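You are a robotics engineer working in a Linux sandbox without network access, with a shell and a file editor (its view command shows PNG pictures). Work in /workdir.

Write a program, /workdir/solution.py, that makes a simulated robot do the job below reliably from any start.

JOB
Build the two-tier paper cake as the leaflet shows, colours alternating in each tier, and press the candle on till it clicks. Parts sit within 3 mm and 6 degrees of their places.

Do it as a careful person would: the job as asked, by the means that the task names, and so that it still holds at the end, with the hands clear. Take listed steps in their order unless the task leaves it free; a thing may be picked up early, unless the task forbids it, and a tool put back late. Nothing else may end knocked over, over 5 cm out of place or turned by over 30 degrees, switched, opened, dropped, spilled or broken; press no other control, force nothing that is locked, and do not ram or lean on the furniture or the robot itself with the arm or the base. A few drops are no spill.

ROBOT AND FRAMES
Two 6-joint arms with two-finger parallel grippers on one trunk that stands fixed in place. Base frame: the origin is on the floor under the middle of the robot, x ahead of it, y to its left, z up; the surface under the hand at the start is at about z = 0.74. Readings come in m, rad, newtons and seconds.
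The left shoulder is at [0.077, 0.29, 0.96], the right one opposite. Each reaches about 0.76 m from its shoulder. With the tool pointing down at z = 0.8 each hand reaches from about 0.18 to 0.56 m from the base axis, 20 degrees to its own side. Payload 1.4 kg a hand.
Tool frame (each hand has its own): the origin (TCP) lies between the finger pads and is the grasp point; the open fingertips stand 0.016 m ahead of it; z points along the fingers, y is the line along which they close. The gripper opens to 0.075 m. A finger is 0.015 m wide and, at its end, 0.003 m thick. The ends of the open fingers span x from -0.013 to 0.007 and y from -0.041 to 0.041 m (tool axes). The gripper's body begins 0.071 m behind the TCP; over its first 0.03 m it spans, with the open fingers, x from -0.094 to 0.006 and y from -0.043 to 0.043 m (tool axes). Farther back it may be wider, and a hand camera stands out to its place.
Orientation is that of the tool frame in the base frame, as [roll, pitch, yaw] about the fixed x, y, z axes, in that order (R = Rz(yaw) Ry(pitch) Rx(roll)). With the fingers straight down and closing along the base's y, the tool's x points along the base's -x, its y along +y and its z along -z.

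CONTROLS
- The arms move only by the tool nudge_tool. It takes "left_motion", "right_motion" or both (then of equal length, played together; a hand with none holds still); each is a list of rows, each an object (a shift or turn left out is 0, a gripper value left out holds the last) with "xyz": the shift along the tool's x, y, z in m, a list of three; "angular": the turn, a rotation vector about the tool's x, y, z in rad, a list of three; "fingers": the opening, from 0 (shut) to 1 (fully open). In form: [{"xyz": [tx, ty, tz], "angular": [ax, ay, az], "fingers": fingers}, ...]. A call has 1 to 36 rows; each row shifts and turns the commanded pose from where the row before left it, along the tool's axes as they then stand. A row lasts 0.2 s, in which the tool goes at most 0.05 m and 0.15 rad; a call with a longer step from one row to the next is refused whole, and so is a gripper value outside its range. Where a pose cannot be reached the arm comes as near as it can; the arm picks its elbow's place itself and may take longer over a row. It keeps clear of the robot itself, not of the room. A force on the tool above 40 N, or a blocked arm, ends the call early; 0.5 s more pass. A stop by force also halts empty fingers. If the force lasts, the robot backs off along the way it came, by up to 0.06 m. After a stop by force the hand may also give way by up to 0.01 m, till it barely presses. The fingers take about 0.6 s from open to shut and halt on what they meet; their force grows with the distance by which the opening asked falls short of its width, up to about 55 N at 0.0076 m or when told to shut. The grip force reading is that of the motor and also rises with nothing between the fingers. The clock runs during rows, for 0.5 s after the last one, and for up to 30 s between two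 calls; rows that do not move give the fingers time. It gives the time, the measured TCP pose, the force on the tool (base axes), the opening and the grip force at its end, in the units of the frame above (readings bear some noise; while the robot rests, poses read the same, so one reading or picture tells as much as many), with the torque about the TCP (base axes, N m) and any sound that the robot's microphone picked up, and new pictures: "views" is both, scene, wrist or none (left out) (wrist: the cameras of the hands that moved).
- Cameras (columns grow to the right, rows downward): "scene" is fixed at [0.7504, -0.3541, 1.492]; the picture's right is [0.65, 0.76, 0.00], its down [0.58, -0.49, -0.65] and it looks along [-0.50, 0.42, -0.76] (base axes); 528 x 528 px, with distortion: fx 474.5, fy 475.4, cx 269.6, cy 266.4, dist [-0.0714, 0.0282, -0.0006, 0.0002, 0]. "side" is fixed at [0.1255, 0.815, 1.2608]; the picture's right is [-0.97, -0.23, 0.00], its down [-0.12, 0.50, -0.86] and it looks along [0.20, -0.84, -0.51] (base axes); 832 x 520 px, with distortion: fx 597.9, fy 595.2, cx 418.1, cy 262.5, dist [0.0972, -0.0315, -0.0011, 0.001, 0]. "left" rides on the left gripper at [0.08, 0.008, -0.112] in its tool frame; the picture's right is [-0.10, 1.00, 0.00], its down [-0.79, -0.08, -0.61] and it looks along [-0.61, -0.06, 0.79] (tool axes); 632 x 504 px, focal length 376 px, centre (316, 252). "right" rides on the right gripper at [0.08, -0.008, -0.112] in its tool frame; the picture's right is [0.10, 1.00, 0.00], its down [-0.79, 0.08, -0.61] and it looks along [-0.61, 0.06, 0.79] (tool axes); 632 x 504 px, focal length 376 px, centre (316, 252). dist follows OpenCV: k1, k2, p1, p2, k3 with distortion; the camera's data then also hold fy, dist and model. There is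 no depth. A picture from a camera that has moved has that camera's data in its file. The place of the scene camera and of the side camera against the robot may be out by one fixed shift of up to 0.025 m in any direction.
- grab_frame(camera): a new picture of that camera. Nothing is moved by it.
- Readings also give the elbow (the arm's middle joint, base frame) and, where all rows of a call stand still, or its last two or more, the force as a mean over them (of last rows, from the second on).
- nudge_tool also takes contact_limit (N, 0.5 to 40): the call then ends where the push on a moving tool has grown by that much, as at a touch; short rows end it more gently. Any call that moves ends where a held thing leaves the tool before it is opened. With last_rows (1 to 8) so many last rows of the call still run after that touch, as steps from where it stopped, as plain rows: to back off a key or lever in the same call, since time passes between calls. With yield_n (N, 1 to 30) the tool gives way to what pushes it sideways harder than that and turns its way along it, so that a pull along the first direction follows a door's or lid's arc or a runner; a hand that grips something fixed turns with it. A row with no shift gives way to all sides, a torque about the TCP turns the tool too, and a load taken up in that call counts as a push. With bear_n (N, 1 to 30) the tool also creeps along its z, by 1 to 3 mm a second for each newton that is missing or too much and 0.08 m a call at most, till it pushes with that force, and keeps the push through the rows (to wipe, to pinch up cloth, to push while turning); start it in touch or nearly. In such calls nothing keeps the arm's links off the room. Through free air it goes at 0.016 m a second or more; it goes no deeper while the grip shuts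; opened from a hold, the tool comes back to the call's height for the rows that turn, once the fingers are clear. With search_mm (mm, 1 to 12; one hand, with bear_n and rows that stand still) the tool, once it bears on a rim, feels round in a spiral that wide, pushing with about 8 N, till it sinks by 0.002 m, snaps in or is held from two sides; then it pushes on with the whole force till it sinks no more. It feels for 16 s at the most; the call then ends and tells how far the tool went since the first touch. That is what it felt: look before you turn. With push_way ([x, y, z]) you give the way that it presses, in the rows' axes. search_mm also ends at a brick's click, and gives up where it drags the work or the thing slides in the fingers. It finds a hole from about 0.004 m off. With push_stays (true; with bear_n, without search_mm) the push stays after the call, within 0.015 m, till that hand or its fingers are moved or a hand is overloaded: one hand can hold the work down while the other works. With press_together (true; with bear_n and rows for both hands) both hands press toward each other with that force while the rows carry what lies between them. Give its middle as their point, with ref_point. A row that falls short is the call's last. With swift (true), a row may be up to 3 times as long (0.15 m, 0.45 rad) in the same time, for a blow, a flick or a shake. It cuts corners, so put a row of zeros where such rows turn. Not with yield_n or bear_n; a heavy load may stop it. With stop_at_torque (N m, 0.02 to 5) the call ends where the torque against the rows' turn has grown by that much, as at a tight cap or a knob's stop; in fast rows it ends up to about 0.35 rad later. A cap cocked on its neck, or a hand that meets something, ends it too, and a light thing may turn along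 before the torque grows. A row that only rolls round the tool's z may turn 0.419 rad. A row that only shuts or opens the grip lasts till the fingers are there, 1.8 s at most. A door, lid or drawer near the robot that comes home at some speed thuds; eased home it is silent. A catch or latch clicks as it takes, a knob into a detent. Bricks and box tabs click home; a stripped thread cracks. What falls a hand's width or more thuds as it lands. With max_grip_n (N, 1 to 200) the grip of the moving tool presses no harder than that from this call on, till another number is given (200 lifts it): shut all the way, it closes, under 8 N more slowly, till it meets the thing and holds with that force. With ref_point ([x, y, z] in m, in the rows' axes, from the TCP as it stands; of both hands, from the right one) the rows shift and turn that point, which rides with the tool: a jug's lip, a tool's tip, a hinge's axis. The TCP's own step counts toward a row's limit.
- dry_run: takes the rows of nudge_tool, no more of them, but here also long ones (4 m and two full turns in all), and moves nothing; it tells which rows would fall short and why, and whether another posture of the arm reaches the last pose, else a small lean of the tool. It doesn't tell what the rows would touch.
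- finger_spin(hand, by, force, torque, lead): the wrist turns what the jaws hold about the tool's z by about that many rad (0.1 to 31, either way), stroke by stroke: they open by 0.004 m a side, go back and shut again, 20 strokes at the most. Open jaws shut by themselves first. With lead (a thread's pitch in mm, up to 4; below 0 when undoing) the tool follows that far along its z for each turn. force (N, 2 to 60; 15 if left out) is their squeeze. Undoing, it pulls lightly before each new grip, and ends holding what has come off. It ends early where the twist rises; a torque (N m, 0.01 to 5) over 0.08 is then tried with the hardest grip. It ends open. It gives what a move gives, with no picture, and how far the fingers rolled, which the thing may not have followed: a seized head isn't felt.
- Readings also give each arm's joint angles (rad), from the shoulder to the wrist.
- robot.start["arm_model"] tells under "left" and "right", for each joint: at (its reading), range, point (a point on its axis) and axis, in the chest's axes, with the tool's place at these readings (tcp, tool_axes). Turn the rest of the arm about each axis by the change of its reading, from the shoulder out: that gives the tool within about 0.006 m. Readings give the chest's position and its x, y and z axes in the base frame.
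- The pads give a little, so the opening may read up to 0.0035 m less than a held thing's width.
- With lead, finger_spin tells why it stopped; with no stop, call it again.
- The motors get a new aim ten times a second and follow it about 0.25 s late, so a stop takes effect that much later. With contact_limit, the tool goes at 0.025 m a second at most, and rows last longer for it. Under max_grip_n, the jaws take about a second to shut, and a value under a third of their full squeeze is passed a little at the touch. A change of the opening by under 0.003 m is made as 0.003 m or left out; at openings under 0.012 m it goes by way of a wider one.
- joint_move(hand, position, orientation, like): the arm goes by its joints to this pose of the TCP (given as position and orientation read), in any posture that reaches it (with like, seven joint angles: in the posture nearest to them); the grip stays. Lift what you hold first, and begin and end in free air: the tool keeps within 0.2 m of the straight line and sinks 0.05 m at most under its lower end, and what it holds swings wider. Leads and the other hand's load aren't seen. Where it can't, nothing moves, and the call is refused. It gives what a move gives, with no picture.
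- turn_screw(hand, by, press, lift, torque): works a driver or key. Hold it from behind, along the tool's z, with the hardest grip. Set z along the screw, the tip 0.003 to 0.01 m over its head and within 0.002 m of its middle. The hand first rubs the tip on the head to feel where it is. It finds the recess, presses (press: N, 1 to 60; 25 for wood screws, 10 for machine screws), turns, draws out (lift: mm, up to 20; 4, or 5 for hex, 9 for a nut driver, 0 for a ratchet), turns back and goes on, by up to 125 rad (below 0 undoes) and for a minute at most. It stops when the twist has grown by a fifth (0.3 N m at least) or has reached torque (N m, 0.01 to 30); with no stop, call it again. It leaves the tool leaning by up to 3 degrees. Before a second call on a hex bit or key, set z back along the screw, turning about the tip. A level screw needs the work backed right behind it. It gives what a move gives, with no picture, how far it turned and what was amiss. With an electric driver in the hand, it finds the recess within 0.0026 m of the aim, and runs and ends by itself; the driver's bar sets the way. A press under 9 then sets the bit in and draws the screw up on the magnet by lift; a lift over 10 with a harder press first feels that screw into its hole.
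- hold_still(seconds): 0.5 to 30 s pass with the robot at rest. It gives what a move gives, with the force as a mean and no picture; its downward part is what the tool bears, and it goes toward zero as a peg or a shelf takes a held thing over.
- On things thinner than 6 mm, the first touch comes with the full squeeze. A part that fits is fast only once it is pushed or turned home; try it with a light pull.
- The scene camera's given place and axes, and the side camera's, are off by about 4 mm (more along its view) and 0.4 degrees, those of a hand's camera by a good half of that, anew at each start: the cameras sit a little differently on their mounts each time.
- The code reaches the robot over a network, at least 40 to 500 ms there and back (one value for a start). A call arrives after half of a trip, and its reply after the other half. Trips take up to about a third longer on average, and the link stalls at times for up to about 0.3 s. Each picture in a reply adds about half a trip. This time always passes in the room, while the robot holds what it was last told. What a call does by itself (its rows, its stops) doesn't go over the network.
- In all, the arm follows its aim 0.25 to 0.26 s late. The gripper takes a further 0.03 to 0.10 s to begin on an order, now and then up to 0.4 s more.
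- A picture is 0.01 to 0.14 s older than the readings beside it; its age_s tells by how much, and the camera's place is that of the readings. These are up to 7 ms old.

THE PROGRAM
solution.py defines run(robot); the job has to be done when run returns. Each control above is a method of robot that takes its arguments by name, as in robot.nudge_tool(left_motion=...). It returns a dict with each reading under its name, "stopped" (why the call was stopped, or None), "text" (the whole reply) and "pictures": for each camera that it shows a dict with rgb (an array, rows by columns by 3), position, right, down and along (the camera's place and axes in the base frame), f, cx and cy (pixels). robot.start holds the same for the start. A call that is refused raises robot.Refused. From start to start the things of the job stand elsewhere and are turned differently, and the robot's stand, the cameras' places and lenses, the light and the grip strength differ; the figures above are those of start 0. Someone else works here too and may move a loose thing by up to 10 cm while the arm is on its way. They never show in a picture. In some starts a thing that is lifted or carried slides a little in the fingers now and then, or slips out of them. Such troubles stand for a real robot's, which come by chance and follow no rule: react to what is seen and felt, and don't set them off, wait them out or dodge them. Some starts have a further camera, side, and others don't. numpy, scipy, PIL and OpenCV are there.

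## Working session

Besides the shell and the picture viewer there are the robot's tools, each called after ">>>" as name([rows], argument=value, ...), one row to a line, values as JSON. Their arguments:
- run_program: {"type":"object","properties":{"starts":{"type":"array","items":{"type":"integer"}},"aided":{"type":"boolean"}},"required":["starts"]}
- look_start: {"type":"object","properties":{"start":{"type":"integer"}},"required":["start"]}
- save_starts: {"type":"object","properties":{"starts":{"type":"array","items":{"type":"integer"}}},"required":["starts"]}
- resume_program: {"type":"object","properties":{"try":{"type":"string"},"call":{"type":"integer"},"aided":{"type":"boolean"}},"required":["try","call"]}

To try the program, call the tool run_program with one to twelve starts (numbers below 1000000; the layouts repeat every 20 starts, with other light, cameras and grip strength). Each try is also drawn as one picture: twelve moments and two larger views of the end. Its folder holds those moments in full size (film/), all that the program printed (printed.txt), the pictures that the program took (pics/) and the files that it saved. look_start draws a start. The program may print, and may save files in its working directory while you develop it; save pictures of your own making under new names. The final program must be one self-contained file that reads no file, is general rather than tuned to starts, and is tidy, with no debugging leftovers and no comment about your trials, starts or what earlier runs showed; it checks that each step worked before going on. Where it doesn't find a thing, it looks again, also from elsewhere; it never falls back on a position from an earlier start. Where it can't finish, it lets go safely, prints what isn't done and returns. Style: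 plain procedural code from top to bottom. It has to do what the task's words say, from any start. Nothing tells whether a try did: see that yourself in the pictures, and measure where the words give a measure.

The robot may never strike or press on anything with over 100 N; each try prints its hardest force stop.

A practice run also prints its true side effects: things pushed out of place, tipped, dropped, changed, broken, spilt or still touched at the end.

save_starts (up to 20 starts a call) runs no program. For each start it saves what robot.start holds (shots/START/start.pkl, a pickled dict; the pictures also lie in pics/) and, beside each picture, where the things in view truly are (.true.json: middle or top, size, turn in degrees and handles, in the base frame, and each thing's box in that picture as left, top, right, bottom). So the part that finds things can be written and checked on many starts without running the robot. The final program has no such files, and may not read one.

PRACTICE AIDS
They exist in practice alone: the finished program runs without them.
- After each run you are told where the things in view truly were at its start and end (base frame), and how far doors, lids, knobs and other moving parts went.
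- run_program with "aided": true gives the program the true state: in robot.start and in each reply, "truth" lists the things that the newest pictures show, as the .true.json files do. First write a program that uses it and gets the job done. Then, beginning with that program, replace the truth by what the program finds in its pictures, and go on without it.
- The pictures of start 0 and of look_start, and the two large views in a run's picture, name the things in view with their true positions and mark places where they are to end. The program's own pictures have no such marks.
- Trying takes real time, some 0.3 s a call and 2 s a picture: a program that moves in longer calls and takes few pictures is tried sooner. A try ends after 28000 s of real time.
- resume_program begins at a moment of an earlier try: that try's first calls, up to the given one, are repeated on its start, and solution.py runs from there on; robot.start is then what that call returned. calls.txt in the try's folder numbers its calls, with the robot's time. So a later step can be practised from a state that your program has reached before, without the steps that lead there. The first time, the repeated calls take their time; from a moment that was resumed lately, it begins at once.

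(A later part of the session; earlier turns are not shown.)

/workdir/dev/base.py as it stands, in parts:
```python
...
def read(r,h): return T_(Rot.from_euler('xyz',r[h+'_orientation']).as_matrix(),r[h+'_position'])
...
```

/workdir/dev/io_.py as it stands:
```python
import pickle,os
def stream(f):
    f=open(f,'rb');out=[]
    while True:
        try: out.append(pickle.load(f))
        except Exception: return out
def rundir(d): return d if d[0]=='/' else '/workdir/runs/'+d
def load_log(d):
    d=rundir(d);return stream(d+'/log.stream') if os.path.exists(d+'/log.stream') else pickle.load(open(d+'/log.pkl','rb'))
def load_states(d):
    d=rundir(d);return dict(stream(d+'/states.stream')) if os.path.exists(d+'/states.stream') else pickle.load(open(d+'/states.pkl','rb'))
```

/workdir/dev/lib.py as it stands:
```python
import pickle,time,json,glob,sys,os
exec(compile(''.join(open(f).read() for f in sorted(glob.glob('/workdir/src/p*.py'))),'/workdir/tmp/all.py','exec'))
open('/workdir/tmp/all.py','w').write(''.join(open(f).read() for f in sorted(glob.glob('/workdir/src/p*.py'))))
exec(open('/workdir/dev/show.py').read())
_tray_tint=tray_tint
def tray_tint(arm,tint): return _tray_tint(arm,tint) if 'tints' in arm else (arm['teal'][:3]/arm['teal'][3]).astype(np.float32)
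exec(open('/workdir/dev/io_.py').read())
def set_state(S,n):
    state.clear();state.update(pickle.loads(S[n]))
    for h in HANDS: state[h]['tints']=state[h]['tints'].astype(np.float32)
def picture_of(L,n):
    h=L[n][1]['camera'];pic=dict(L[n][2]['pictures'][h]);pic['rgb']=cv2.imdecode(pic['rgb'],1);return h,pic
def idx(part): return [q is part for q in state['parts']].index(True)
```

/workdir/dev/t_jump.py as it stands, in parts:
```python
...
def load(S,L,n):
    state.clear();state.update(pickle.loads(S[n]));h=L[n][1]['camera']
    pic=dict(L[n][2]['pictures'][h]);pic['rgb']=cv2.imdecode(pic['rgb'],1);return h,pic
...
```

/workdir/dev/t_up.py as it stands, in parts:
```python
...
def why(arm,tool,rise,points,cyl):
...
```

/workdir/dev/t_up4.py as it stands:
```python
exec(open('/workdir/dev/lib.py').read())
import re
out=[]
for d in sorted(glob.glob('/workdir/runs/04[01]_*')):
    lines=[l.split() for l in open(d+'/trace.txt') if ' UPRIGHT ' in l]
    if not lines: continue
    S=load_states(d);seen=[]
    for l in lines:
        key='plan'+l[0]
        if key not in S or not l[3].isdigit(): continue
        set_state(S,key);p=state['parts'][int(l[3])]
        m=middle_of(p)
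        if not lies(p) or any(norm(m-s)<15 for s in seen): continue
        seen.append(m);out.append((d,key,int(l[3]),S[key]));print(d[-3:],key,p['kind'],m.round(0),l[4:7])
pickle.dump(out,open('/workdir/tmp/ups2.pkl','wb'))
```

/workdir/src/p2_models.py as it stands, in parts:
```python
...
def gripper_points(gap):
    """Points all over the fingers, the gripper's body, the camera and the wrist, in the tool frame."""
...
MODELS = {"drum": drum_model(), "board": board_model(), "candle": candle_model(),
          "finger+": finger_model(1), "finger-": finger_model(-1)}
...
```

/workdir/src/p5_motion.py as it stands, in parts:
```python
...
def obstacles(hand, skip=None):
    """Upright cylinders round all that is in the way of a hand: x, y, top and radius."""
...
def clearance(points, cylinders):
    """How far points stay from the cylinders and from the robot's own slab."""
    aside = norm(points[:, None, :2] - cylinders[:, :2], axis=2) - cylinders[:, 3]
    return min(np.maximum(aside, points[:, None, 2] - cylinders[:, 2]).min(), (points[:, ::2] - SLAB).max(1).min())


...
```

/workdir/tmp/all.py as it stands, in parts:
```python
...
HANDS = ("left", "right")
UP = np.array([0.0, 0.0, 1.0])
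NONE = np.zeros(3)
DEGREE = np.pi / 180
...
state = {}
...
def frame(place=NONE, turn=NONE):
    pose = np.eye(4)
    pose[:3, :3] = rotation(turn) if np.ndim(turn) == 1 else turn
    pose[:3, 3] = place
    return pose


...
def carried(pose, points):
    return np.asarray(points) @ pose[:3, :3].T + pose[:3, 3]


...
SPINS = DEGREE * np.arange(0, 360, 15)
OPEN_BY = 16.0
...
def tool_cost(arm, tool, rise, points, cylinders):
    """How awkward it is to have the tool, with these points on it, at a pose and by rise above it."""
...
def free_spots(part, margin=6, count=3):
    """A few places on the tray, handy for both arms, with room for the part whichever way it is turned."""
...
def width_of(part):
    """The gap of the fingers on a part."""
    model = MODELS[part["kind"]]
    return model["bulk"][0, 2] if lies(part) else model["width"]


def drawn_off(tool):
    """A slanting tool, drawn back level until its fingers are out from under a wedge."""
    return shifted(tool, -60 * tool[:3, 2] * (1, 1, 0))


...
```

>>> run_program(starts=[346,347,349,350,351,354,355,356], aided=true)

```text
start 346: the program ran to its end; ended at 766 s after 263 calls; force stops 0; side effects: none; picture: runs/043_start346/film.png
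truly, at the start (base frame, m): gold cake drum middle [0.441, 0.109, 0.804], turned -107.0 degrees; large pink cake wedge middle [0.373, 0.281, 0.772], turned -1.0 degrees; large brown cake wedge middle [0.377, 0.361, 0.772], turned 179.0 degrees; large pink cake wedge middle [0.472, 0.361, 0.772], turned -1.0 degrees; large brown cake wedge middle [0.375, 0.441, 0.772], turned -1.0 degrees; large pink cake wedge middle [0.476, 0.441, 0.772], turned 179.0 degrees; large brown cake wedge middle [0.475, 0.281, 0.772], turned 179.0 degrees; large pink cake wedge middle [0.569, 0.28, 0.772], turned -1.0 degrees; large brown cake wedge middle [0.573, 0.36, 0.772], turned 179.0 degrees; small tier board middle [0.537, -0.188, 0.778], turned -91.0 degrees; small yellow cake wedge middle [0.367, -0.059, 0.768], turned 8.0 degrees; small white cake wedge middle [0.366, -0.138, 0.768], turned -8.0 degrees; small yellow cake wedge middle [0.437, -0.059, 0.768], turned -12.0 degrees; small white cake wedge middle [0.365, -0.219, 0.768], turned 5.0 degrees; small yellow cake wedge middle [0.435, -0.254, 0.768], turned -80.0 degrees; small white cake wedge middle [0.436, -0.139, 0.768], turned -5.0 degrees
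truly, at the end (base frame, m): gold cake drum middle [0.441, 0.109, 0.804], turned -107.0 degrees; large pink cake wedge middle [0.441, 0.059, 0.784], turned -91.0 degrees; large brown cake wedge middle [0.377, 0.361, 0.772], turned 179.0 degrees; large pink cake wedge middle [0.479, -0.018, 0.763], turned -76.0 degrees; large brown cake wedge middle [0.375, 0.441, 0.772], turned -1.0 degrees; large pink cake wedge middle [0.392, 0.109, 0.784], turned 180.0 degrees; large brown cake wedge middle [0.475, 0.28, 0.772], turned 179.0 degrees; large pink cake wedge middle [0.442, 0.158, 0.784], turned 90.0 degrees; large brown cake wedge middle [0.573, 0.36, 0.772], turned 179.0 degrees; small tier board middle [0.537, -0.188, 0.778], turned -91.0 degrees; small yellow cake wedge middle [0.367, -0.059, 0.768], turned 8.0 degrees; small white cake wedge middle [0.366, -0.138, 0.768], turned -8.0 degrees; small yellow cake wedge middle [0.437, -0.059, 0.768], turned -12.0 degrees; small white cake wedge middle [0.365, -0.219, 0.768], turned 5.0 degrees; small yellow cake wedge middle [0.435, -0.254, 0.768], turned -80.0 degrees; small white cake wedge middle [0.436, -0.139, 0.768], turned -5.0 degrees
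tossed pink
Not done, as the pink part could not be set in its place. Not on the cake: pink, brown, brown, brown, brown, board, yellow, yellow, yellow, white, white, white, candle.
calls 263 cpu 131 MB 254

start 347: the program ran to its end; ended at 1485 s after 746 calls; force stops 0; side effects: none; picture: runs/043_start347/film.png
truly, at the start (base frame, m): gold cake drum middle [0.44, 0.098, 0.804], turned 179.0 degrees; large pink cake wedge middle [0.323, 0.292, 0.772], turned 0.0 degrees; large brown cake wedge middle [0.327, 0.372, 0.772], turned 180.0 degrees; large pink cake wedge middle [0.421, 0.371, 0.772], turned 0.0 degrees; large brown cake wedge middle [0.324, 0.452, 0.772], turned 0.0 degrees; large pink cake wedge middle [0.425, 0.451, 0.772], turned 180.0 degrees; large brown cake wedge middle [0.424, 0.291, 0.772], turned 180.0 degrees; large pink cake wedge middle [0.519, 0.291, 0.772], turned 0.0 degrees; large brown cake wedge middle [0.522, 0.371, 0.772], turned 180.0 degrees; small tier board middle [0.487, -0.177, 0.778], turned -90.0 degrees; small yellow cake wedge middle [0.317, -0.048, 0.768], turned 9.0 degrees; small white cake wedge middle [0.317, -0.128, 0.768], turned -7.0 degrees; small yellow cake wedge middle [0.387, -0.048, 0.768], turned -11.0 degrees; small white cake wedge middle [0.316, -0.208, 0.768], turned 6.0 degrees; small yellow cake wedge middle [0.386, -0.209, 0.768], turned 12.0 degrees; small white cake wedge middle [0.387, -0.128, 0.768], turned -4.0 degrees
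truly, at the end (base frame, m): gold cake drum middle [0.44, 0.098, 0.804], turned 179.0 degrees; large pink cake wedge middle [0.44, 0.147, 0.784], turned 90.0 degrees; large brown cake wedge middle [0.475, 0.133, 0.784], turned 45.0 degrees; large pink cake wedge middle [0.44, 0.049, 0.784], turned -89.0 degrees; large brown cake wedge middle [0.405, 0.063, 0.784], turned -134.0 degrees; large pink cake wedge middle [0.39, 0.098, 0.784], turned 180.0 degrees; large brown cake wedge middle [0.405, 0.133, 0.784], turned 135.0 degrees; large pink cake wedge middle [0.49, 0.099, 0.784], turned 1.0 degrees; large brown cake wedge middle [0.475, 0.064, 0.784], turned -45.0 degrees; small tier board middle [0.44, 0.099, 0.823], turned -61.0 degrees; small yellow cake wedge middle [0.466, 0.115, 0.824], turned 30.0 degrees; small white cake wedge middle [0.439, 0.13, 0.824], turned 89.0 degrees; small yellow cake wedge middle [0.412, 0.114, 0.824], turned 149.0 degrees; small white cake wedge middle [0.413, 0.082, 0.824], turned -150.0 degrees; small yellow cake wedge middle [0.44, 0.066, 0.824], turned -90.0 degrees; small white cake wedge middle [0.467, 0.084, 0.824], turned -30.0 degrees
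tossed pink
tossed brown
tossed yellow
The cake is built and the candle is on.
calls 746 cpu 170 MB 254

start 349: the program ran to its end; ended at 844 s after 339 calls; force stops 0; side effects: none; picture: runs/043_start349/film.png
truly, at the start (base frame, m): gold cake drum middle [0.438, -0.029, 0.804], turned -88.0 degrees; large pink cake wedge middle [0.313, 0.135, 0.772], turned 2.0 degrees; large brown cake wedge middle [0.314, 0.215, 0.772], turned -178.0 degrees; large pink cake wedge middle [0.408, 0.218, 0.772], turned 2.0 degrees; large brown cake wedge middle [0.308, 0.295, 0.772], turned 2.0 degrees; large pink cake wedge middle [0.409, 0.298, 0.772], turned -178.0 degrees; large brown cake wedge middle [0.414, 0.138, 0.772], turned -178.0 degrees; large pink cake wedge middle [0.509, 0.142, 0.772], turned 2.0 degrees; large brown cake wedge middle [0.51, 0.222, 0.772], turned -178.0 degrees; small tier board middle [0.496, -0.327, 0.778], turned -88.0 degrees; small yellow cake wedge middle [0.321, -0.205, 0.768], turned 11.0 degrees; small white cake wedge middle [0.324, -0.285, 0.768], turned -5.0 degrees; small yellow cake wedge middle [0.391, -0.202, 0.768], turned -9.0 degrees; small white cake wedge middle [0.327, -0.365, 0.768], turned 8.0 degrees; small yellow cake wedge middle [0.397, -0.363, 0.768], turned 14.0 degrees; small white cake wedge middle [0.394, -0.282, 0.768], turned -2.0 degrees
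truly, at the end (base frame, m): gold cake drum middle [0.438, -0.029, 0.804], turned -88.0 degrees; large pink cake wedge middle [0.44, -0.078, 0.784], turned -87.0 degrees; large brown cake wedge middle [0.314, 0.215, 0.772], turned -178.0 degrees; large pink cake wedge middle [0.403, 0.252, 0.763], turned 2.0 degrees; large brown cake wedge middle [0.308, 0.295, 0.772], turned 2.0 degrees; large pink cake wedge middle [0.436, 0.02, 0.784], turned 92.0 degrees; large brown cake wedge middle [0.414, 0.138, 0.772], turned -178.0 degrees; large pink cake wedge middle [0.39, -0.031, 0.784], turned -178.0 degrees; large brown cake wedge middle [0.51, 0.222, 0.772], turned -178.0 degrees; small tier board middle [0.496, -0.327, 0.778], turned -88.0 degrees; small yellow cake wedge middle [0.321, -0.205, 0.768], turned 11.0 degrees; small white cake wedge middle [0.324, -0.285, 0.768], turned -5.0 degrees; small yellow cake wedge middle [0.391, -0.202, 0.768], turned -9.0 degrees; small white cake wedge middle [0.327, -0.365, 0.768], turned 8.0 degrees; small yellow cake wedge middle [0.397, -0.363, 0.768], turned 14.0 degrees; small white cake wedge middle [0.394, -0.282, 0.768], turned -2.0 degrees
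tossed pink
Not done, as the pink part could not be set in its place. Not on the cake: pink, brown, brown, brown, brown, board, yellow, yellow, yellow, white, white, white, candle.
calls 339 cpu 163 MB 253

start 350: the program ran to its end; ended at 1687 s after 734 calls; force stops 0; side effects: none; picture: runs/043_start350/film.png
truly, at the start (base frame, m): gold cake drum middle [0.385, 0.097, 0.804], turned -90.0 degrees; large pink cake wedge middle [0.266, 0.265, 0.772], turned 0.0 degrees; large brown cake wedge middle [0.269, 0.345, 0.772], turned 180.0 degrees; large pink cake wedge middle [0.364, 0.345, 0.772], turned 0.0 degrees; large brown cake wedge middle [0.266, 0.425, 0.772], turned 0.0 degrees; large pink cake wedge middle [0.367, 0.425, 0.772], turned 180.0 degrees; large brown cake wedge middle [0.367, 0.265, 0.772], turned 180.0 degrees; large pink cake wedge middle [0.462, 0.264, 0.772], turned 0.0 degrees; large brown cake wedge middle [0.465, 0.344, 0.772], turned 180.0 degrees; small tier board middle [0.431, -0.204, 0.778], turned -90.0 degrees; small yellow cake wedge middle [0.261, -0.075, 0.768], turned 9.0 degrees; small white cake wedge middle [0.261, -0.155, 0.768], turned -7.0 degrees; small yellow cake wedge middle [0.331, -0.075, 0.768], turned -11.0 degrees; small white cake wedge middle [0.26, -0.235, 0.768], turned 6.0 degrees; small yellow cake wedge middle [0.331, -0.236, 0.768], turned 12.0 degrees; small white cake wedge middle [0.331, -0.155, 0.768], turned -4.0 degrees
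truly, at the end (base frame, m): gold cake drum middle [0.383, 0.094, 0.804], turned -91.0 degrees; large pink cake wedge middle [0.384, 0.045, 0.784], turned -90.0 degrees; large brown cake wedge middle [0.348, 0.129, 0.784], turned 136.0 degrees; large pink cake wedge middle [0.382, 0.144, 0.784], turned 91.0 degrees; large brown cake wedge middle [0.418, 0.129, 0.784], turned 46.0 degrees; large pink cake wedge middle [0.333, 0.094, 0.784], turned -180.0 degrees; large brown cake wedge middle [0.42, 0.061, 0.784], turned -44.0 degrees; large pink cake wedge middle [0.433, 0.096, 0.784], turned 1.0 degrees; large brown cake wedge middle [0.349, 0.058, 0.784], turned -134.0 degrees; small tier board middle [0.384, 0.095, 0.823], turned 135.0 degrees; small yellow cake wedge middle [0.411, 0.111, 0.824], turned 30.0 degrees; small white cake wedge middle [0.261, -0.155, 0.768], turned -7.0 degrees; small yellow cake wedge middle [0.438, -0.166, 0.766], turned -2.0 degrees; small white cake wedge middle [0.26, -0.235, 0.768], turned 6.0 degrees; small yellow cake wedge middle [0.384, 0.064, 0.824], turned -89.0 degrees; small white cake wedge middle [0.331, -0.155, 0.768], turned -4.0 degrees
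tossed pink
tossed brown
tossed yellow
Not done, as the yellow part could not be set in its place. Not on the cake: yellow, white, white, white, candle.
calls 734 cpu 272 MB 265

start 351: the program ran to its end; ended at 1524 s after 781 calls; force stops 0; side effects: none; picture: runs/043_start351/film.png
truly, at the start (base frame, m): gold cake drum middle [0.326, 0.06, 0.804], turned -88.0 degrees; large pink cake wedge middle [0.2, 0.223, 0.772], turned 2.0 degrees; large brown cake wedge middle [0.2, 0.303, 0.772], turned -178.0 degrees; large pink cake wedge middle [0.294, 0.307, 0.772], turned 2.0 degrees; large brown cake wedge middle [0.193, 0.383, 0.772], turned 2.0 degrees; large pink cake wedge middle [0.294, 0.387, 0.772], turned -178.0 degrees; large brown cake wedge middle [0.301, 0.227, 0.772], turned -178.0 degrees; large pink cake wedge middle [0.395, 0.231, 0.772], turned 2.0 degrees; large brown cake wedge middle [0.395, 0.311, 0.772], turned -178.0 degrees; small tier board middle [0.387, -0.238, 0.778], turned -88.0 degrees; small yellow cake wedge middle [0.211, -0.118, 0.768], turned 11.0 degrees; small white cake wedge middle [0.214, -0.197, 0.768], turned -5.0 degrees; small yellow cake wedge middle [0.281, -0.114, 0.768], turned -9.0 degrees; small white cake wedge middle [0.217, -0.277, 0.768], turned 8.0 degrees; small yellow cake wedge middle [0.287, -0.275, 0.768], turned 14.0 degrees; small white cake wedge middle [0.284, -0.194, 0.768], turned -2.0 degrees
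truly, at the end (base frame, m): gold cake drum middle [0.326, 0.06, 0.804], turned -88.0 degrees; large pink cake wedge middle [0.325, 0.109, 0.784], turned 92.0 degrees; large brown cake wedge middle [0.292, 0.025, 0.784], turned -134.0 degrees; large pink cake wedge middle [0.375, 0.061, 0.784], turned 2.0 degrees; large brown cake wedge middle [0.36, 0.096, 0.784], turned 47.0 degrees; large pink cake wedge middle [0.277, 0.06, 0.784], turned -179.0 degrees; large brown cake wedge middle [0.362, 0.025, 0.784], turned -44.0 degrees; large pink cake wedge middle [0.328, 0.011, 0.784], turned -89.0 degrees; large brown cake wedge middle [0.29, 0.094, 0.784], turned 136.0 degrees; small tier board middle [0.327, 0.06, 0.823], turned -147.0 degrees; small yellow cake wedge middle [0.328, 0.029, 0.824], turned -88.0 degrees; small white cake wedge middle [0.3, 0.044, 0.824], turned -148.0 degrees; small yellow cake wedge middle [0.354, 0.077, 0.824], turned 32.0 degrees; small white cake wedge middle [0.355, 0.046, 0.824], turned -28.0 degrees; small yellow cake wedge middle [0.299, 0.075, 0.824], turned 152.0 degrees; small white cake wedge middle [0.327, 0.092, 0.824], turned 92.0 degrees
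tossed pink
tossed brown
tossed yellow
The cake is built and the candle is on.
calls 781 cpu 185 MB 256

start 354: the program ran to its end; ended at 1807 s after 799 calls; force stops 0; side effects: none; picture: runs/043_start354/film.png
truly, at the start (base frame, m): gold cake drum middle [0.505, 0.076, 0.804], turned -90.0 degrees; large pink cake wedge middle [0.386, 0.245, 0.772], turned 0.0 degrees; large brown cake wedge middle [0.39, 0.325, 0.772], turned 180.0 degrees; large pink cake wedge middle [0.485, 0.324, 0.772], turned 0.0 degrees; large brown cake wedge middle [0.387, 0.405, 0.772], turned 0.0 degrees; large pink cake wedge middle [0.488, 0.404, 0.772], turned 180.0 degrees; large brown cake wedge middle [0.488, 0.244, 0.772], turned 180.0 degrees; large pink cake wedge middle [0.582, 0.244, 0.772], turned 0.0 degrees; large brown cake wedge middle [0.586, 0.324, 0.772], turned 180.0 degrees; small tier board middle [0.552, -0.224, 0.778], turned -90.0 degrees; small yellow cake wedge middle [0.381, -0.096, 0.768], turned 9.0 degrees; small white cake wedge middle [0.381, -0.175, 0.768], turned -7.0 degrees; small yellow cake wedge middle [0.451, -0.095, 0.768], turned -11.0 degrees; small white cake wedge middle [0.381, -0.255, 0.768], turned 6.0 degrees; small yellow cake wedge middle [0.451, -0.256, 0.768], turned 12.0 degrees; small white cake wedge middle [0.451, -0.175, 0.768], turned -4.0 degrees
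truly, at the end (base frame, m): gold cake drum middle [0.505, 0.076, 0.804], turned -90.0 degrees; large pink cake wedge middle [0.503, 0.126, 0.784], turned 91.0 degrees; large brown cake wedge middle [0.539, 0.112, 0.784], turned 46.0 degrees; large pink cake wedge middle [0.456, 0.076, 0.784], turned -180.0 degrees; large brown cake wedge middle [0.54, 0.043, 0.784], turned -45.0 degrees; large pink cake wedge middle [0.554, 0.077, 0.784], turned 0.0 degrees; large brown cake wedge middle [0.47, 0.111, 0.784], turned 136.0 degrees; large pink cake wedge middle [0.506, 0.027, 0.784], turned -90.0 degrees; large brown cake wedge middle [0.47, 0.04, 0.784], turned -134.0 degrees; small tier board middle [0.506, 0.077, 0.823], turned -41.0 degrees; small yellow cake wedge middle [0.531, 0.094, 0.824], turned 33.0 degrees; small white cake wedge middle [0.505, 0.108, 0.824], turned 93.0 degrees; small yellow cake wedge middle [0.505, 0.045, 0.824], turned -86.0 degrees; small white cake wedge middle [0.479, 0.062, 0.824], turned -149.0 degrees; small yellow cake wedge middle [0.477, 0.092, 0.824], turned 151.0 degrees; small white cake wedge middle [0.533, 0.062, 0.824], turned -26.0 degrees
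tossed pink
tossed brown
tossed yellow
The cake is built and the candle is on.
calls 799 cpu 166 MB 260

start 355: the program ran to its end; ended at 1188 s after 503 calls; force stops 0; side effects: none; picture: runs/043_start355/film.png
truly, at the start (base frame, m): gold cake drum middle [0.493, 0.062, 0.804], turned -91.0 degrees; large pink cake wedge middle [0.375, 0.231, 0.772], turned -1.0 degrees; large brown cake wedge middle [0.379, 0.311, 0.772], turned 179.0 degrees; large pink cake wedge middle [0.474, 0.311, 0.772], turned -1.0 degrees; large brown cake wedge middle [0.376, 0.391, 0.772], turned -1.0 degrees; large pink cake wedge middle [0.477, 0.39, 0.772], turned 179.0 degrees; large brown cake wedge middle [0.476, 0.23, 0.772], turned 179.0 degrees; large pink cake wedge middle [0.571, 0.23, 0.772], turned -1.0 degrees; large brown cake wedge middle [0.575, 0.31, 0.772], turned 179.0 degrees; small tier board middle [0.559, -0.225, 0.778], turned -71.0 degrees; small yellow cake wedge middle [0.369, -0.109, 0.768], turned 8.0 degrees; small white cake wedge middle [0.368, -0.188, 0.768], turned -8.0 degrees; small yellow cake wedge middle [0.439, -0.109, 0.768], turned -12.0 degrees; small white cake wedge middle [0.367, -0.269, 0.768], turned 5.0 degrees; small yellow cake wedge middle [0.437, -0.27, 0.768], turned 11.0 degrees; small white cake wedge middle [0.438, -0.189, 0.768], turned -5.0 degrees
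truly, at the end (base frame, m): gold cake drum middle [0.493, 0.063, 0.804], turned -91.0 degrees; large pink cake wedge middle [0.444, 0.18, 0.763], turned 11.0 degrees; large brown cake wedge middle [0.379, 0.311, 0.772], turned 179.0 degrees; large pink cake wedge middle [0.542, 0.063, 0.784], turned 0.0 degrees; large brown cake wedge middle [0.376, 0.391, 0.772], turned -1.0 degrees; large pink cake wedge middle [0.373, 0.153, 0.772], turned 136.0 degrees; large brown cake wedge middle [0.492, 0.245, 0.772], turned -162.0 degrees; large pink cake wedge middle [0.373, -0.028, 0.772], turned -134.0 degrees; large brown cake wedge middle [0.575, 0.31, 0.772], turned 179.0 degrees; small tier board middle [0.559, -0.225, 0.778], turned -71.0 degrees; small yellow cake wedge middle [0.369, -0.109, 0.768], turned 8.0 degrees; small white cake wedge middle [0.368, -0.188, 0.768], turned -8.0 degrees; small yellow cake wedge middle [0.439, -0.109, 0.768], turned -12.0 degrees; small white cake wedge middle [0.367, -0.269, 0.768], turned 5.0 degrees; small yellow cake wedge middle [0.437, -0.27, 0.768], turned 11.0 degrees; small white cake wedge middle [0.438, -0.189, 0.768], turned -5.0 degrees
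tossed pink
Not done, as the pink part could not be set in its place. Not on the cake: pink, pink, pink, brown, brown, brown, brown, board, yellow, yellow, yellow, white, white, white, candle.
calls 503 cpu 222 MB 262

start 356: the program ran to its end; ended at 1385 s after 717 calls; force stops 0; side effects: none; picture: runs/043_start356/film.png
truly, at the start (base frame, m): gold cake drum middle [0.391, 0.13, 0.804], turned -90.0 degrees; large pink cake wedge middle [0.271, 0.297, 0.772], turned 0.0 degrees; large brown cake wedge middle [0.274, 0.377, 0.772], turned -180.0 degrees; large pink cake wedge middle [0.368, 0.378, 0.772], turned 0.0 degrees; large brown cake wedge middle [0.27, 0.457, 0.772], turned 0.0 degrees; large pink cake wedge middle [0.371, 0.458, 0.772], turned -180.0 degrees; large brown cake wedge middle [0.372, 0.298, 0.772], turned -180.0 degrees; large pink cake wedge middle [0.467, 0.298, 0.772], turned 0.0 degrees; large brown cake wedge middle [0.47, 0.378, 0.772], turned -180.0 degrees; small tier board middle [0.44, -0.134, 0.778], turned 88.0 degrees; small yellow cake wedge middle [0.27, -0.043, 0.768], turned 9.0 degrees; small white cake wedge middle [0.27, -0.122, 0.768], turned -7.0 degrees; small yellow cake wedge middle [0.34, -0.042, 0.768], turned -11.0 degrees; small white cake wedge middle [0.271, -0.203, 0.768], turned 6.0 degrees; small yellow cake wedge middle [0.341, -0.203, 0.768], turned 12.0 degrees; small white cake wedge middle [0.34, -0.122, 0.768], turned -4.0 degrees
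truly, at the end (base frame, m): gold cake drum middle [0.391, 0.13, 0.804], turned -90.0 degrees; large pink cake wedge middle [0.391, 0.08, 0.784], turned -89.0 degrees; large brown cake wedge middle [0.356, 0.163, 0.784], turned 136.0 degrees; large pink cake wedge middle [0.392, 0.179, 0.784], turned 91.0 degrees; large brown cake wedge middle [0.427, 0.096, 0.784], turned -44.0 degrees; large pink cake wedge middle [0.342, 0.129, 0.784], turned -179.0 degrees; large brown cake wedge middle [0.356, 0.093, 0.784], turned -134.0 degrees; large pink cake wedge middle [0.441, 0.13, 0.784], turned 1.0 degrees; large brown cake wedge middle [0.426, 0.165, 0.784], turned 46.0 degrees; small tier board middle [0.392, 0.13, 0.823], turned 58.0 degrees; small yellow cake wedge middle [0.393, 0.099, 0.824], turned -89.0 degrees; small white cake wedge middle [0.391, 0.161, 0.824], turned 90.0 degrees; small yellow cake wedge middle [0.419, 0.146, 0.824], turned 31.0 degrees; small white cake wedge middle [0.365, 0.114, 0.824], turned -149.0 degrees; small yellow cake wedge middle [0.364, 0.147, 0.824], turned 152.0 degrees; small white cake wedge middle [0.419, 0.115, 0.824], turned -29.0 degrees
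tossed pink
tossed brown
tossed yellow
The cake is built and the candle is on.
calls 717 cpu 167 MB 249
```

```bash
cd /workdir; for s in 346 349 350 355; do python3 dev/t_toss.py 043_start$s 2>&1 | grep -v ATTITUDE | cut -c1-120 | awk 'NR<=1 || 1' | (if [ $s = 350 ]; then tail -22 | head -14; else head -14; fi); done; grep "PLAN\|PICK\|UPRIGHT" runs/043_start355/trace.txt | cut -c1-110 | head -40
```

```text
== 043_start346
50 128.8 PICK False gap 33.8 0.0  
88 223.9 TOSS pink 4 [490. -13. 821.] tilt 51  
102 264.7 FOUND None [481. -14. 765.] tilt 88 down [-0.39 -0.92 -0.03] cpu 9.6  TRUE pin [479 -18 763] t90
168 409.9 UPRIGHT 4 None  
178 441.4 FOUND None [482. -14. 764.] tilt 89 down [-0.38 -0.93 -0.01] cpu 8.6  TRUE pin [479 -18 763] t90
178 441.4 UPRIGHT 4 None  
188 479.1 FOUND None [482. -15. 765.] tilt 87 down [-0.4 -0.92 -0.05] cpu 8.2  TRUE pin [479 -18 763] t90
188 479.1 UPRIGHT 4 None  
198 516.7 FOUND None [483. -14. 764.] tilt 90 down [-0.39 -0.92 0. ] cpu 8.5  TRUE pin [479 -18 763] t90
198 516.7 UPRIGHT 4 None  
208 554.3 FOUND None [482. -14. 764.] tilt 90 down [-0.39 -0.92 -0.01] cpu 8.8  TRUE pin [479 -18 763] t90
208 554.3 UPRIGHT 4 None  
218 592.9 FOUND None [483. -14. 764.] tilt 90 down [-0.39 -0.92 0. ] cpu 8.9  TRUE pin [479 -18 763] t90
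== 043_start349
70 156.9 TOSS pink 1 [379. 235. 841.] tilt 59  
84 195.3 FOUND None [415. 297. 765.] tilt 1 down [ 0.01 -0. -1. ] cpu 9.5  TRUE pin [403 252 763] t90
109 253.4 PICK False gap 32.6 0.0  
178 398.1 FOUND None [407. 244. 764.] tilt 90 down [-0.38 0.92 -0. ] cpu 8.6  TRUE pin [403 252 763] t90
242 524.7 UPRIGHT 3 None  
255 560.6 FOUND None [409. 245. 764.] tilt 89 down [-0.39 0.92 -0.02] cpu 8.5  TRUE pin [403 252 763] t90
255 560.6 UPRIGHT 3 None  
265 595.5 FOUND None [409. 245. 764.] tilt 89 down [-0.38 0.92 -0.02] cpu 8.4  TRUE pin [403 252 763] t90
265 595.5 UPRIGHT 3 None  
275 629.8 FOUND None [408. 246. 765.] tilt 87 down [-0.39 0.92 -0.05] cpu 7.9  TRUE pin [403 252 763] t90
275 629.8 UPRIGHT 3 None  
285 663.8 FOUND None [409. 246. 764.] tilt 88 down [-0.38 0.92 -0.03] cpu 8.6  TRUE pin [403 252 763] t90
285 663.8 UPRIGHT 3 None  
== 043_start350
129 257.7 TOSS pink 2 [443. -32. 797.] tilt 61  
146 303.0 FOUND None [382. 47. 777.] tilt 2 down [ 0.02 0.03 -1. ] cpu 10.2  TRUE pin [452   8 765] t86
220 483.9 FOUND None [454. 1. 765.] tilt 87 down [-0.38 0.92 -0.05] cpu 10.5  TRUE pin [452   8 765] t86
220 483.9 UPRIGHT 4 left cost 4.9 tool 8 at [471. 443. 750.]  
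239 540.4 UPRIGHTED True gap 68.8  
362 789.1 TOSS brown 5 [389. 386. 783.] tilt 58  
376 829.7 FOUND None [387. 389. 764.] tilt 90 down [-0.36 -0.93 -0. ] cpu 8.3  TRUE bro [384 393 763] t90
404 878.6 UPRIGHT 5 left cost 3.3 tool 9 at [382. 401. 744.]  
421 919.6 UPRIGHTED True gap 69.1  
570 1230.4 TOSS yellow 10 [ 431. -171. 809.] tilt 67  
584 1269.7 FOUND None [ 436. -162. 765.] tilt 72 down [-0.46 -0.83 -0.31] cpu 7.8  TRUE tie [383  95 823] t0 yel [ 438 -
637 1374.2 UPRIGHT 10 None  
650 1410.8 FOUND None [ 437. -161. 765.] tilt 72 down [-0.47 -0.82 -0.32] cpu 6.2  TRUE tie [384  95 823] t0 yel [411 11
== 043_start355
93 185.0 TOSS pink 1 [398. 156. 828.] tilt 62  
107 225.7 FOUND None [440. 59. 778.] tilt 178 down [0.03 0. 1. ] cpu 9.9  TRUE pin [412 180 766] t110
107 225.7 UPRIGHT 1 None  
136 283.4 UPRIGHT 1 None  
170 340.1 UPRIGHT 1 None  
170 340.1 UPRIGHT 1 None  
180 370.6 FOUND None [440. 60. 777.] tilt 2 down [ 0.03 0.02 -1. ] cpu 9.1  TRUE pin [412 180 766] t110
216 478.8 FOUND None [489. 110. 778.] tilt 0 down [-0.01 0. -1. ] cpu 10.2  TRUE pin [412 180 766] t110
220 502.4 PICK False gap 32.9 0.1  
223 507.2 PLAN None cpu 8.6  
263 586.1 PLAN None cpu 9.8  
263 586.1 PLAN None cpu 10.4  
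273 638.2 FOUND None [489. 109. 777.] tilt 1 down [ 0.01 -0.01 -1. ] cpu 8.2  TRUE pin [412 180 766] t110
  46   95.1 PLAN left pink#4 seat 180 lean 0 spin 180 cost 0.32  cpu 2.5
  58  121.3 PICK True gap 18.9 12.8
  81  159.0 PLAN left pink#1 seat 90 lean 0 spin 315 cost 0.03  cpu 1.9
 107  225.7 UPRIGHT 1 None
 107  225.7 PLAN left pink#3 seat 90 lean 0 spin 315 cost 0.04  cpu 1.4
 117  251.1 PICK True gap 18.9 11.3
 136  283.4 UPRIGHT 1 None
 136  283.4 PLAN left pink#2 seat 270 lean -18 spin 30 cost 0.87  cpu 0.7
 150  305.2 PICK True gap 19.2 8.4
 170  340.1 UPRIGHT 1 None
 170  340.1 UPRIGHT 1 None
 180  370.6 PLAN left pink#1 seat None lean -9 spin 45 cost 3.98  cpu 9.9
 189  404.6 PICK True gap 18.6 11.3
 216  478.8 PLAN left pink#4 seat None lean 0 spin 180 cost 2.45  cpu 8.3
 220  502.4 PICK False gap 32.9 0.1
 223  507.2 PLAN None  cpu 8.6
 223  507.2 PLAN left pink#1 seat 180 lean 0 spin 75 cost 0.05  cpu 1.7
 237  543.6 PICK True gap 18.9 10.6
 263  586.1 PLAN None  cpu 9.8
 263  586.1 PLAN None  cpu 10.4
 273  638.2 PLAN left pink#4 seat None lean 0 spin 330 cost 3.77  cpu 9.2
 285  673.0 PICK True gap 19.2 6.9
 293  690.8 PLAN left pink#4 seat 0 lean -26 spin 330 cost 1.15  cpu 0.6
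 304  709.8 PICK True gap 19.5 6.9
 337  788.0 PLAN left pink#3 seat None lean 0 spin 180 cost 3.02  cpu 9.4
 349  820.9 PICK True gap 19.2 7.6
 375  888.8 PLAN left pink#1 seat None lean 0 spin 195 cost 2.61  cpu 8.1
 384  916.5 PICK True gap 18.6 11.0
 468 1091.5 PLAN right pink#3 seat None lean 9 spin 240 cost 3.39  cpu 7.4
 479 1125.2 PICK True gap 18.9 13.0
```

```bash
cd /workdir && sed -i 's/04\[01\]_/04[0-9]_/' dev/t_up4.py && OMP_NUM_THREADS=1 python3 dev/t_up4.py | grep None && sed -i "s/    if d\[-3:\]+key not in .*/    if d[-12:-9]+d[-3:]+key not in sys.argv[1:]: continue/" dev/t_up5.py && OMP_NUM_THREADS=1 python3 dev/t_up5.py 043346plan168 043349plan242 043350plan637
```

```text
347 plan135 pink [531. 178. 764.] ['None']
349 plan469 pink [528. 288. 783.] ['None']
350 plan155 pink [461.  -4. 764.] ['None']
351 plan566 yellow [374. 174. 761.] ['None']
346 plan168 pink [481. -11. 766.] ['None']
349 plan242 pink [409. 245. 764.] ['None']
350 plan637 yellow [ 438. -161.  763.] ['None']
354 plan147 pink [531. 375. 775.] ['None']
355 plan107 pink [440.  59. 778.] ['None']
346 plan168 pink [481. -11. 766.] axis [-0.95 -0.3  -0.01] x [ 0.27 -0.87  0.42] drum [431. 108. 757.] spots 10
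   near [('drum', [431.0, 108.0]), ('yellow', [366.0, -64.0]), ('yellow', [436.0, -59.0]), ('candle', [545.0, -63.0])]
   left -1 50:reach 35:reach 20:reach 5:reach 10:reach 25:parts-7 40:parts-8 55:parts-19
   left 1 25:joint5 40:joint5 55:joint5 50:reach 35:reach 20:reach 5:joint5 10:joint5
   right -1 50:parts-15 35:parts-10 20:parts-8 5:parts-5 10:parts-5 25:reach 40:reach 55:reach
   right 1 25:reach 40:reach 55:reach 50:parts-8 35:parts-7 20:parts-6 5:parts-5 10:reach
349 plan242 pink [409. 245. 764.] axis [-0.02  1.    0.01] x [0.92 0.01 0.39] drum [437. -30. 757.] spots 8
   near [('brown', [417.0, 137.0]), ('brown', [515.0, 219.0]), ('brown', [318.0, 217.0]), ('brown', [314.0, 297.0])]
   left -1 23:joint5 8:joint5 7:joint5 22:joint5 37:joint5 52:reach 53:joint5 38:joint5
   left 1 53:parts-14 38:parts3 23:ok 8:ok 7:ok 22:joint3 37:reach 52:reach
   right -1 23:reach 8:reach 7:reach 22:reach 37:reach 52:reach 53:reach 38:reach
   right 1 53:reach 38:reach 23:reach 8:reach 7:reach 22:reach 37:reach 52:reach
350 plan637 yellow [ 438. -161.  763.] axis [-0.2  -0.93  0.31] x [ 0.89 -0.04  0.46] drum [381.  93. 757.] spots 12
   near [('white', [329.0, -157.0]), ('candle', [437.0, -85.0])]
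   left -1 49:reach 35:reach 24:reach 18:reach 23:reach 34:parts-1 47:parts-2
   left 1 34:joint5 47:joint5 49:reach 35:reach 24:reach 18:joint5 23:joint5
   right -1 49:reach 35:reach 24:reach 18:ok 23:parts-1 34:parts-1 47:parts-2
   right 1 34:joint5 47:joint5 49:reach 35:joint5 24:joint5 18:joint5 23:joint5
```

```bash
cd /workdir && cat > dev/t_up7.py <<'EOF'
exec(open('/workdir/dev/t_up.py').read().split('CS=[]')[0])
for d,key,i,st in pickle.load(open('/workdir/tmp/ups2.pkl','rb')):
    if d[-12:-9]+d[-3:]+key not in sys.argv[1:]: continue
    set_state({0:st},0);part=state['parts'][i]
    model=MODELS[part["kind"]];opened, shut = gripper_points(width_of(part) + OPEN_BY), gripper_points(width_of(part))
    spots=free_spots(part,-8,12);print(d[-3:],[s[:2].astype(int).tolist() for s in spots])
    for hand, side in product(HANDS, (-1, 1)):
        arm=state[hand];cylinders=obstacles(hand,part)
        sideways = frame(NONE, (side * np.pi / 2, 0, 0)) @ frame(-10 * UP)
        grasps = [frame((model["grip"][0], 0, width_of(part) / 2), spin * UP) @ sideways for spin in SPINS]
        costs = [min(tool_cost(arm, part["pose"] @ grasp, 60, opened, cylinders * (1, 1, 1, share)) + 20 * (1 - share) for share in (1, 0.9, 0.7)) for grasp in grasps]
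        best=np.argmin(costs)
        if costs[best]==np.inf: continue
        for deg in (30,38,45):
          tipped = frame(NONE, deg * DEGREE * np.cross(UP, grasps[best][:3, 2])) @ frame(-model["middle"]);c=collections.Counter()
          for spot, turn in product(spots, SPINS):
            goal = frame(spot - carried(tipped, model["edges"][:, :3])[:, 2].min() * UP, turn * UP) @ tipped
            tool, room = goal @ grasps[best], clearance(carried(goal, model["edges"][::3, :3] * (1, 1, 0)), cylinders[1:])
            w=why(arm,tool,60,shut,cylinders)
            if w=='ok': w='ok/'+why(arm,drawn_off(tool),60,shut,cylinders)+('' if room>3 else '/noroom')
            c[w]+=1
          print('  ',hand,side,deg,'spin',best*15,dict(c))
EOF
OMP_NUM_THREADS=1 python3 dev/t_up7.py 043346plan168 043349plan242 043350plan637 043354plan147
```

```text
346 [[500, -10], [500, -90], [550, 40], [360, 230], [550, 170], [510, 230], [430, 360], [550, 290], [440, 430], [510, 440]]
349 [[320, 40], [330, -110], [330, 110], [480, 100], [450, -170], [400, 220], [410, 290], [480, 300]]
   left 1 30 spin 195 {'reach': 78, 'joint3': 29, 'joint5': 33, 'ok/joint3': 1, 'floor': 16, 'ok/joint5': 1, 'ok/ok/noroom': 1, 'parts': 32, 'ok/parts': 1}
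   left 1 38 spin 195 {'reach': 73, 'joint3': 19, 'joint5': 39, 'ok/joint5': 2, 'floor': 15, 'ok/floor': 5, 'ok/ok/noroom': 1, 'parts': 34, 'ok/parts': 3, 'ok/ok': 1}
   left 1 45 spin 195 {'reach': 62, 'joint3': 27, 'joint5': 43, 'ok/joint5': 2, 'ok/floor': 15, 'floor': 2, 'ok/joint3': 1, 'ok/ok/noroom': 1, 'ok/floor/noroom': 1, 'ok/joint2': 2, 'parts': 28, 'ok/parts': 6, 'ok/ok': 2}
350 [[280, 0], [270, -70], [260, 70], [350, -30], [420, -20], [270, 140], [340, -100], [410, -110], [260, 210], [470, -70], [300, -200], [330, 200]]
   right -1 30 spin 150 {'reach': 114, 'joint3': 39, 'floor': 50, 'joint5': 52, 'parts': 28, 'ok/joint3': 1, 'ok/joint5': 1, 'ok/ok/noroom': 1, 'ok/parts/noroom': 1, 'ok/floor': 1}
   right -1 38 spin 150 {'reach': 99, 'joint3': 31, 'floor': 47, 'joint5': 63, 'joint2': 4, 'parts': 34, 'ok/floor': 6, 'ok/parts': 1, 'ok/ok/noroom': 1, 'ok/ok': 1, 'ok/joint3/noroom': 1}
   right -1 45 spin 150 {'reach': 90, 'joint3': 31, 'floor': 44, 'joint5': 67, 'parts': 39, 'ok/ok': 5, 'ok/floor': 4, 'ok/ok/noroom': 2, 'joint2': 3, 'ok/joint3/noroom': 1, 'ok/floor/noroom': 2}
354 [[390, 0], [390, 150], [510, -60], [400, 220], [510, -140], [550, 200], [470, 320], [480, 390], [550, 400]]
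```

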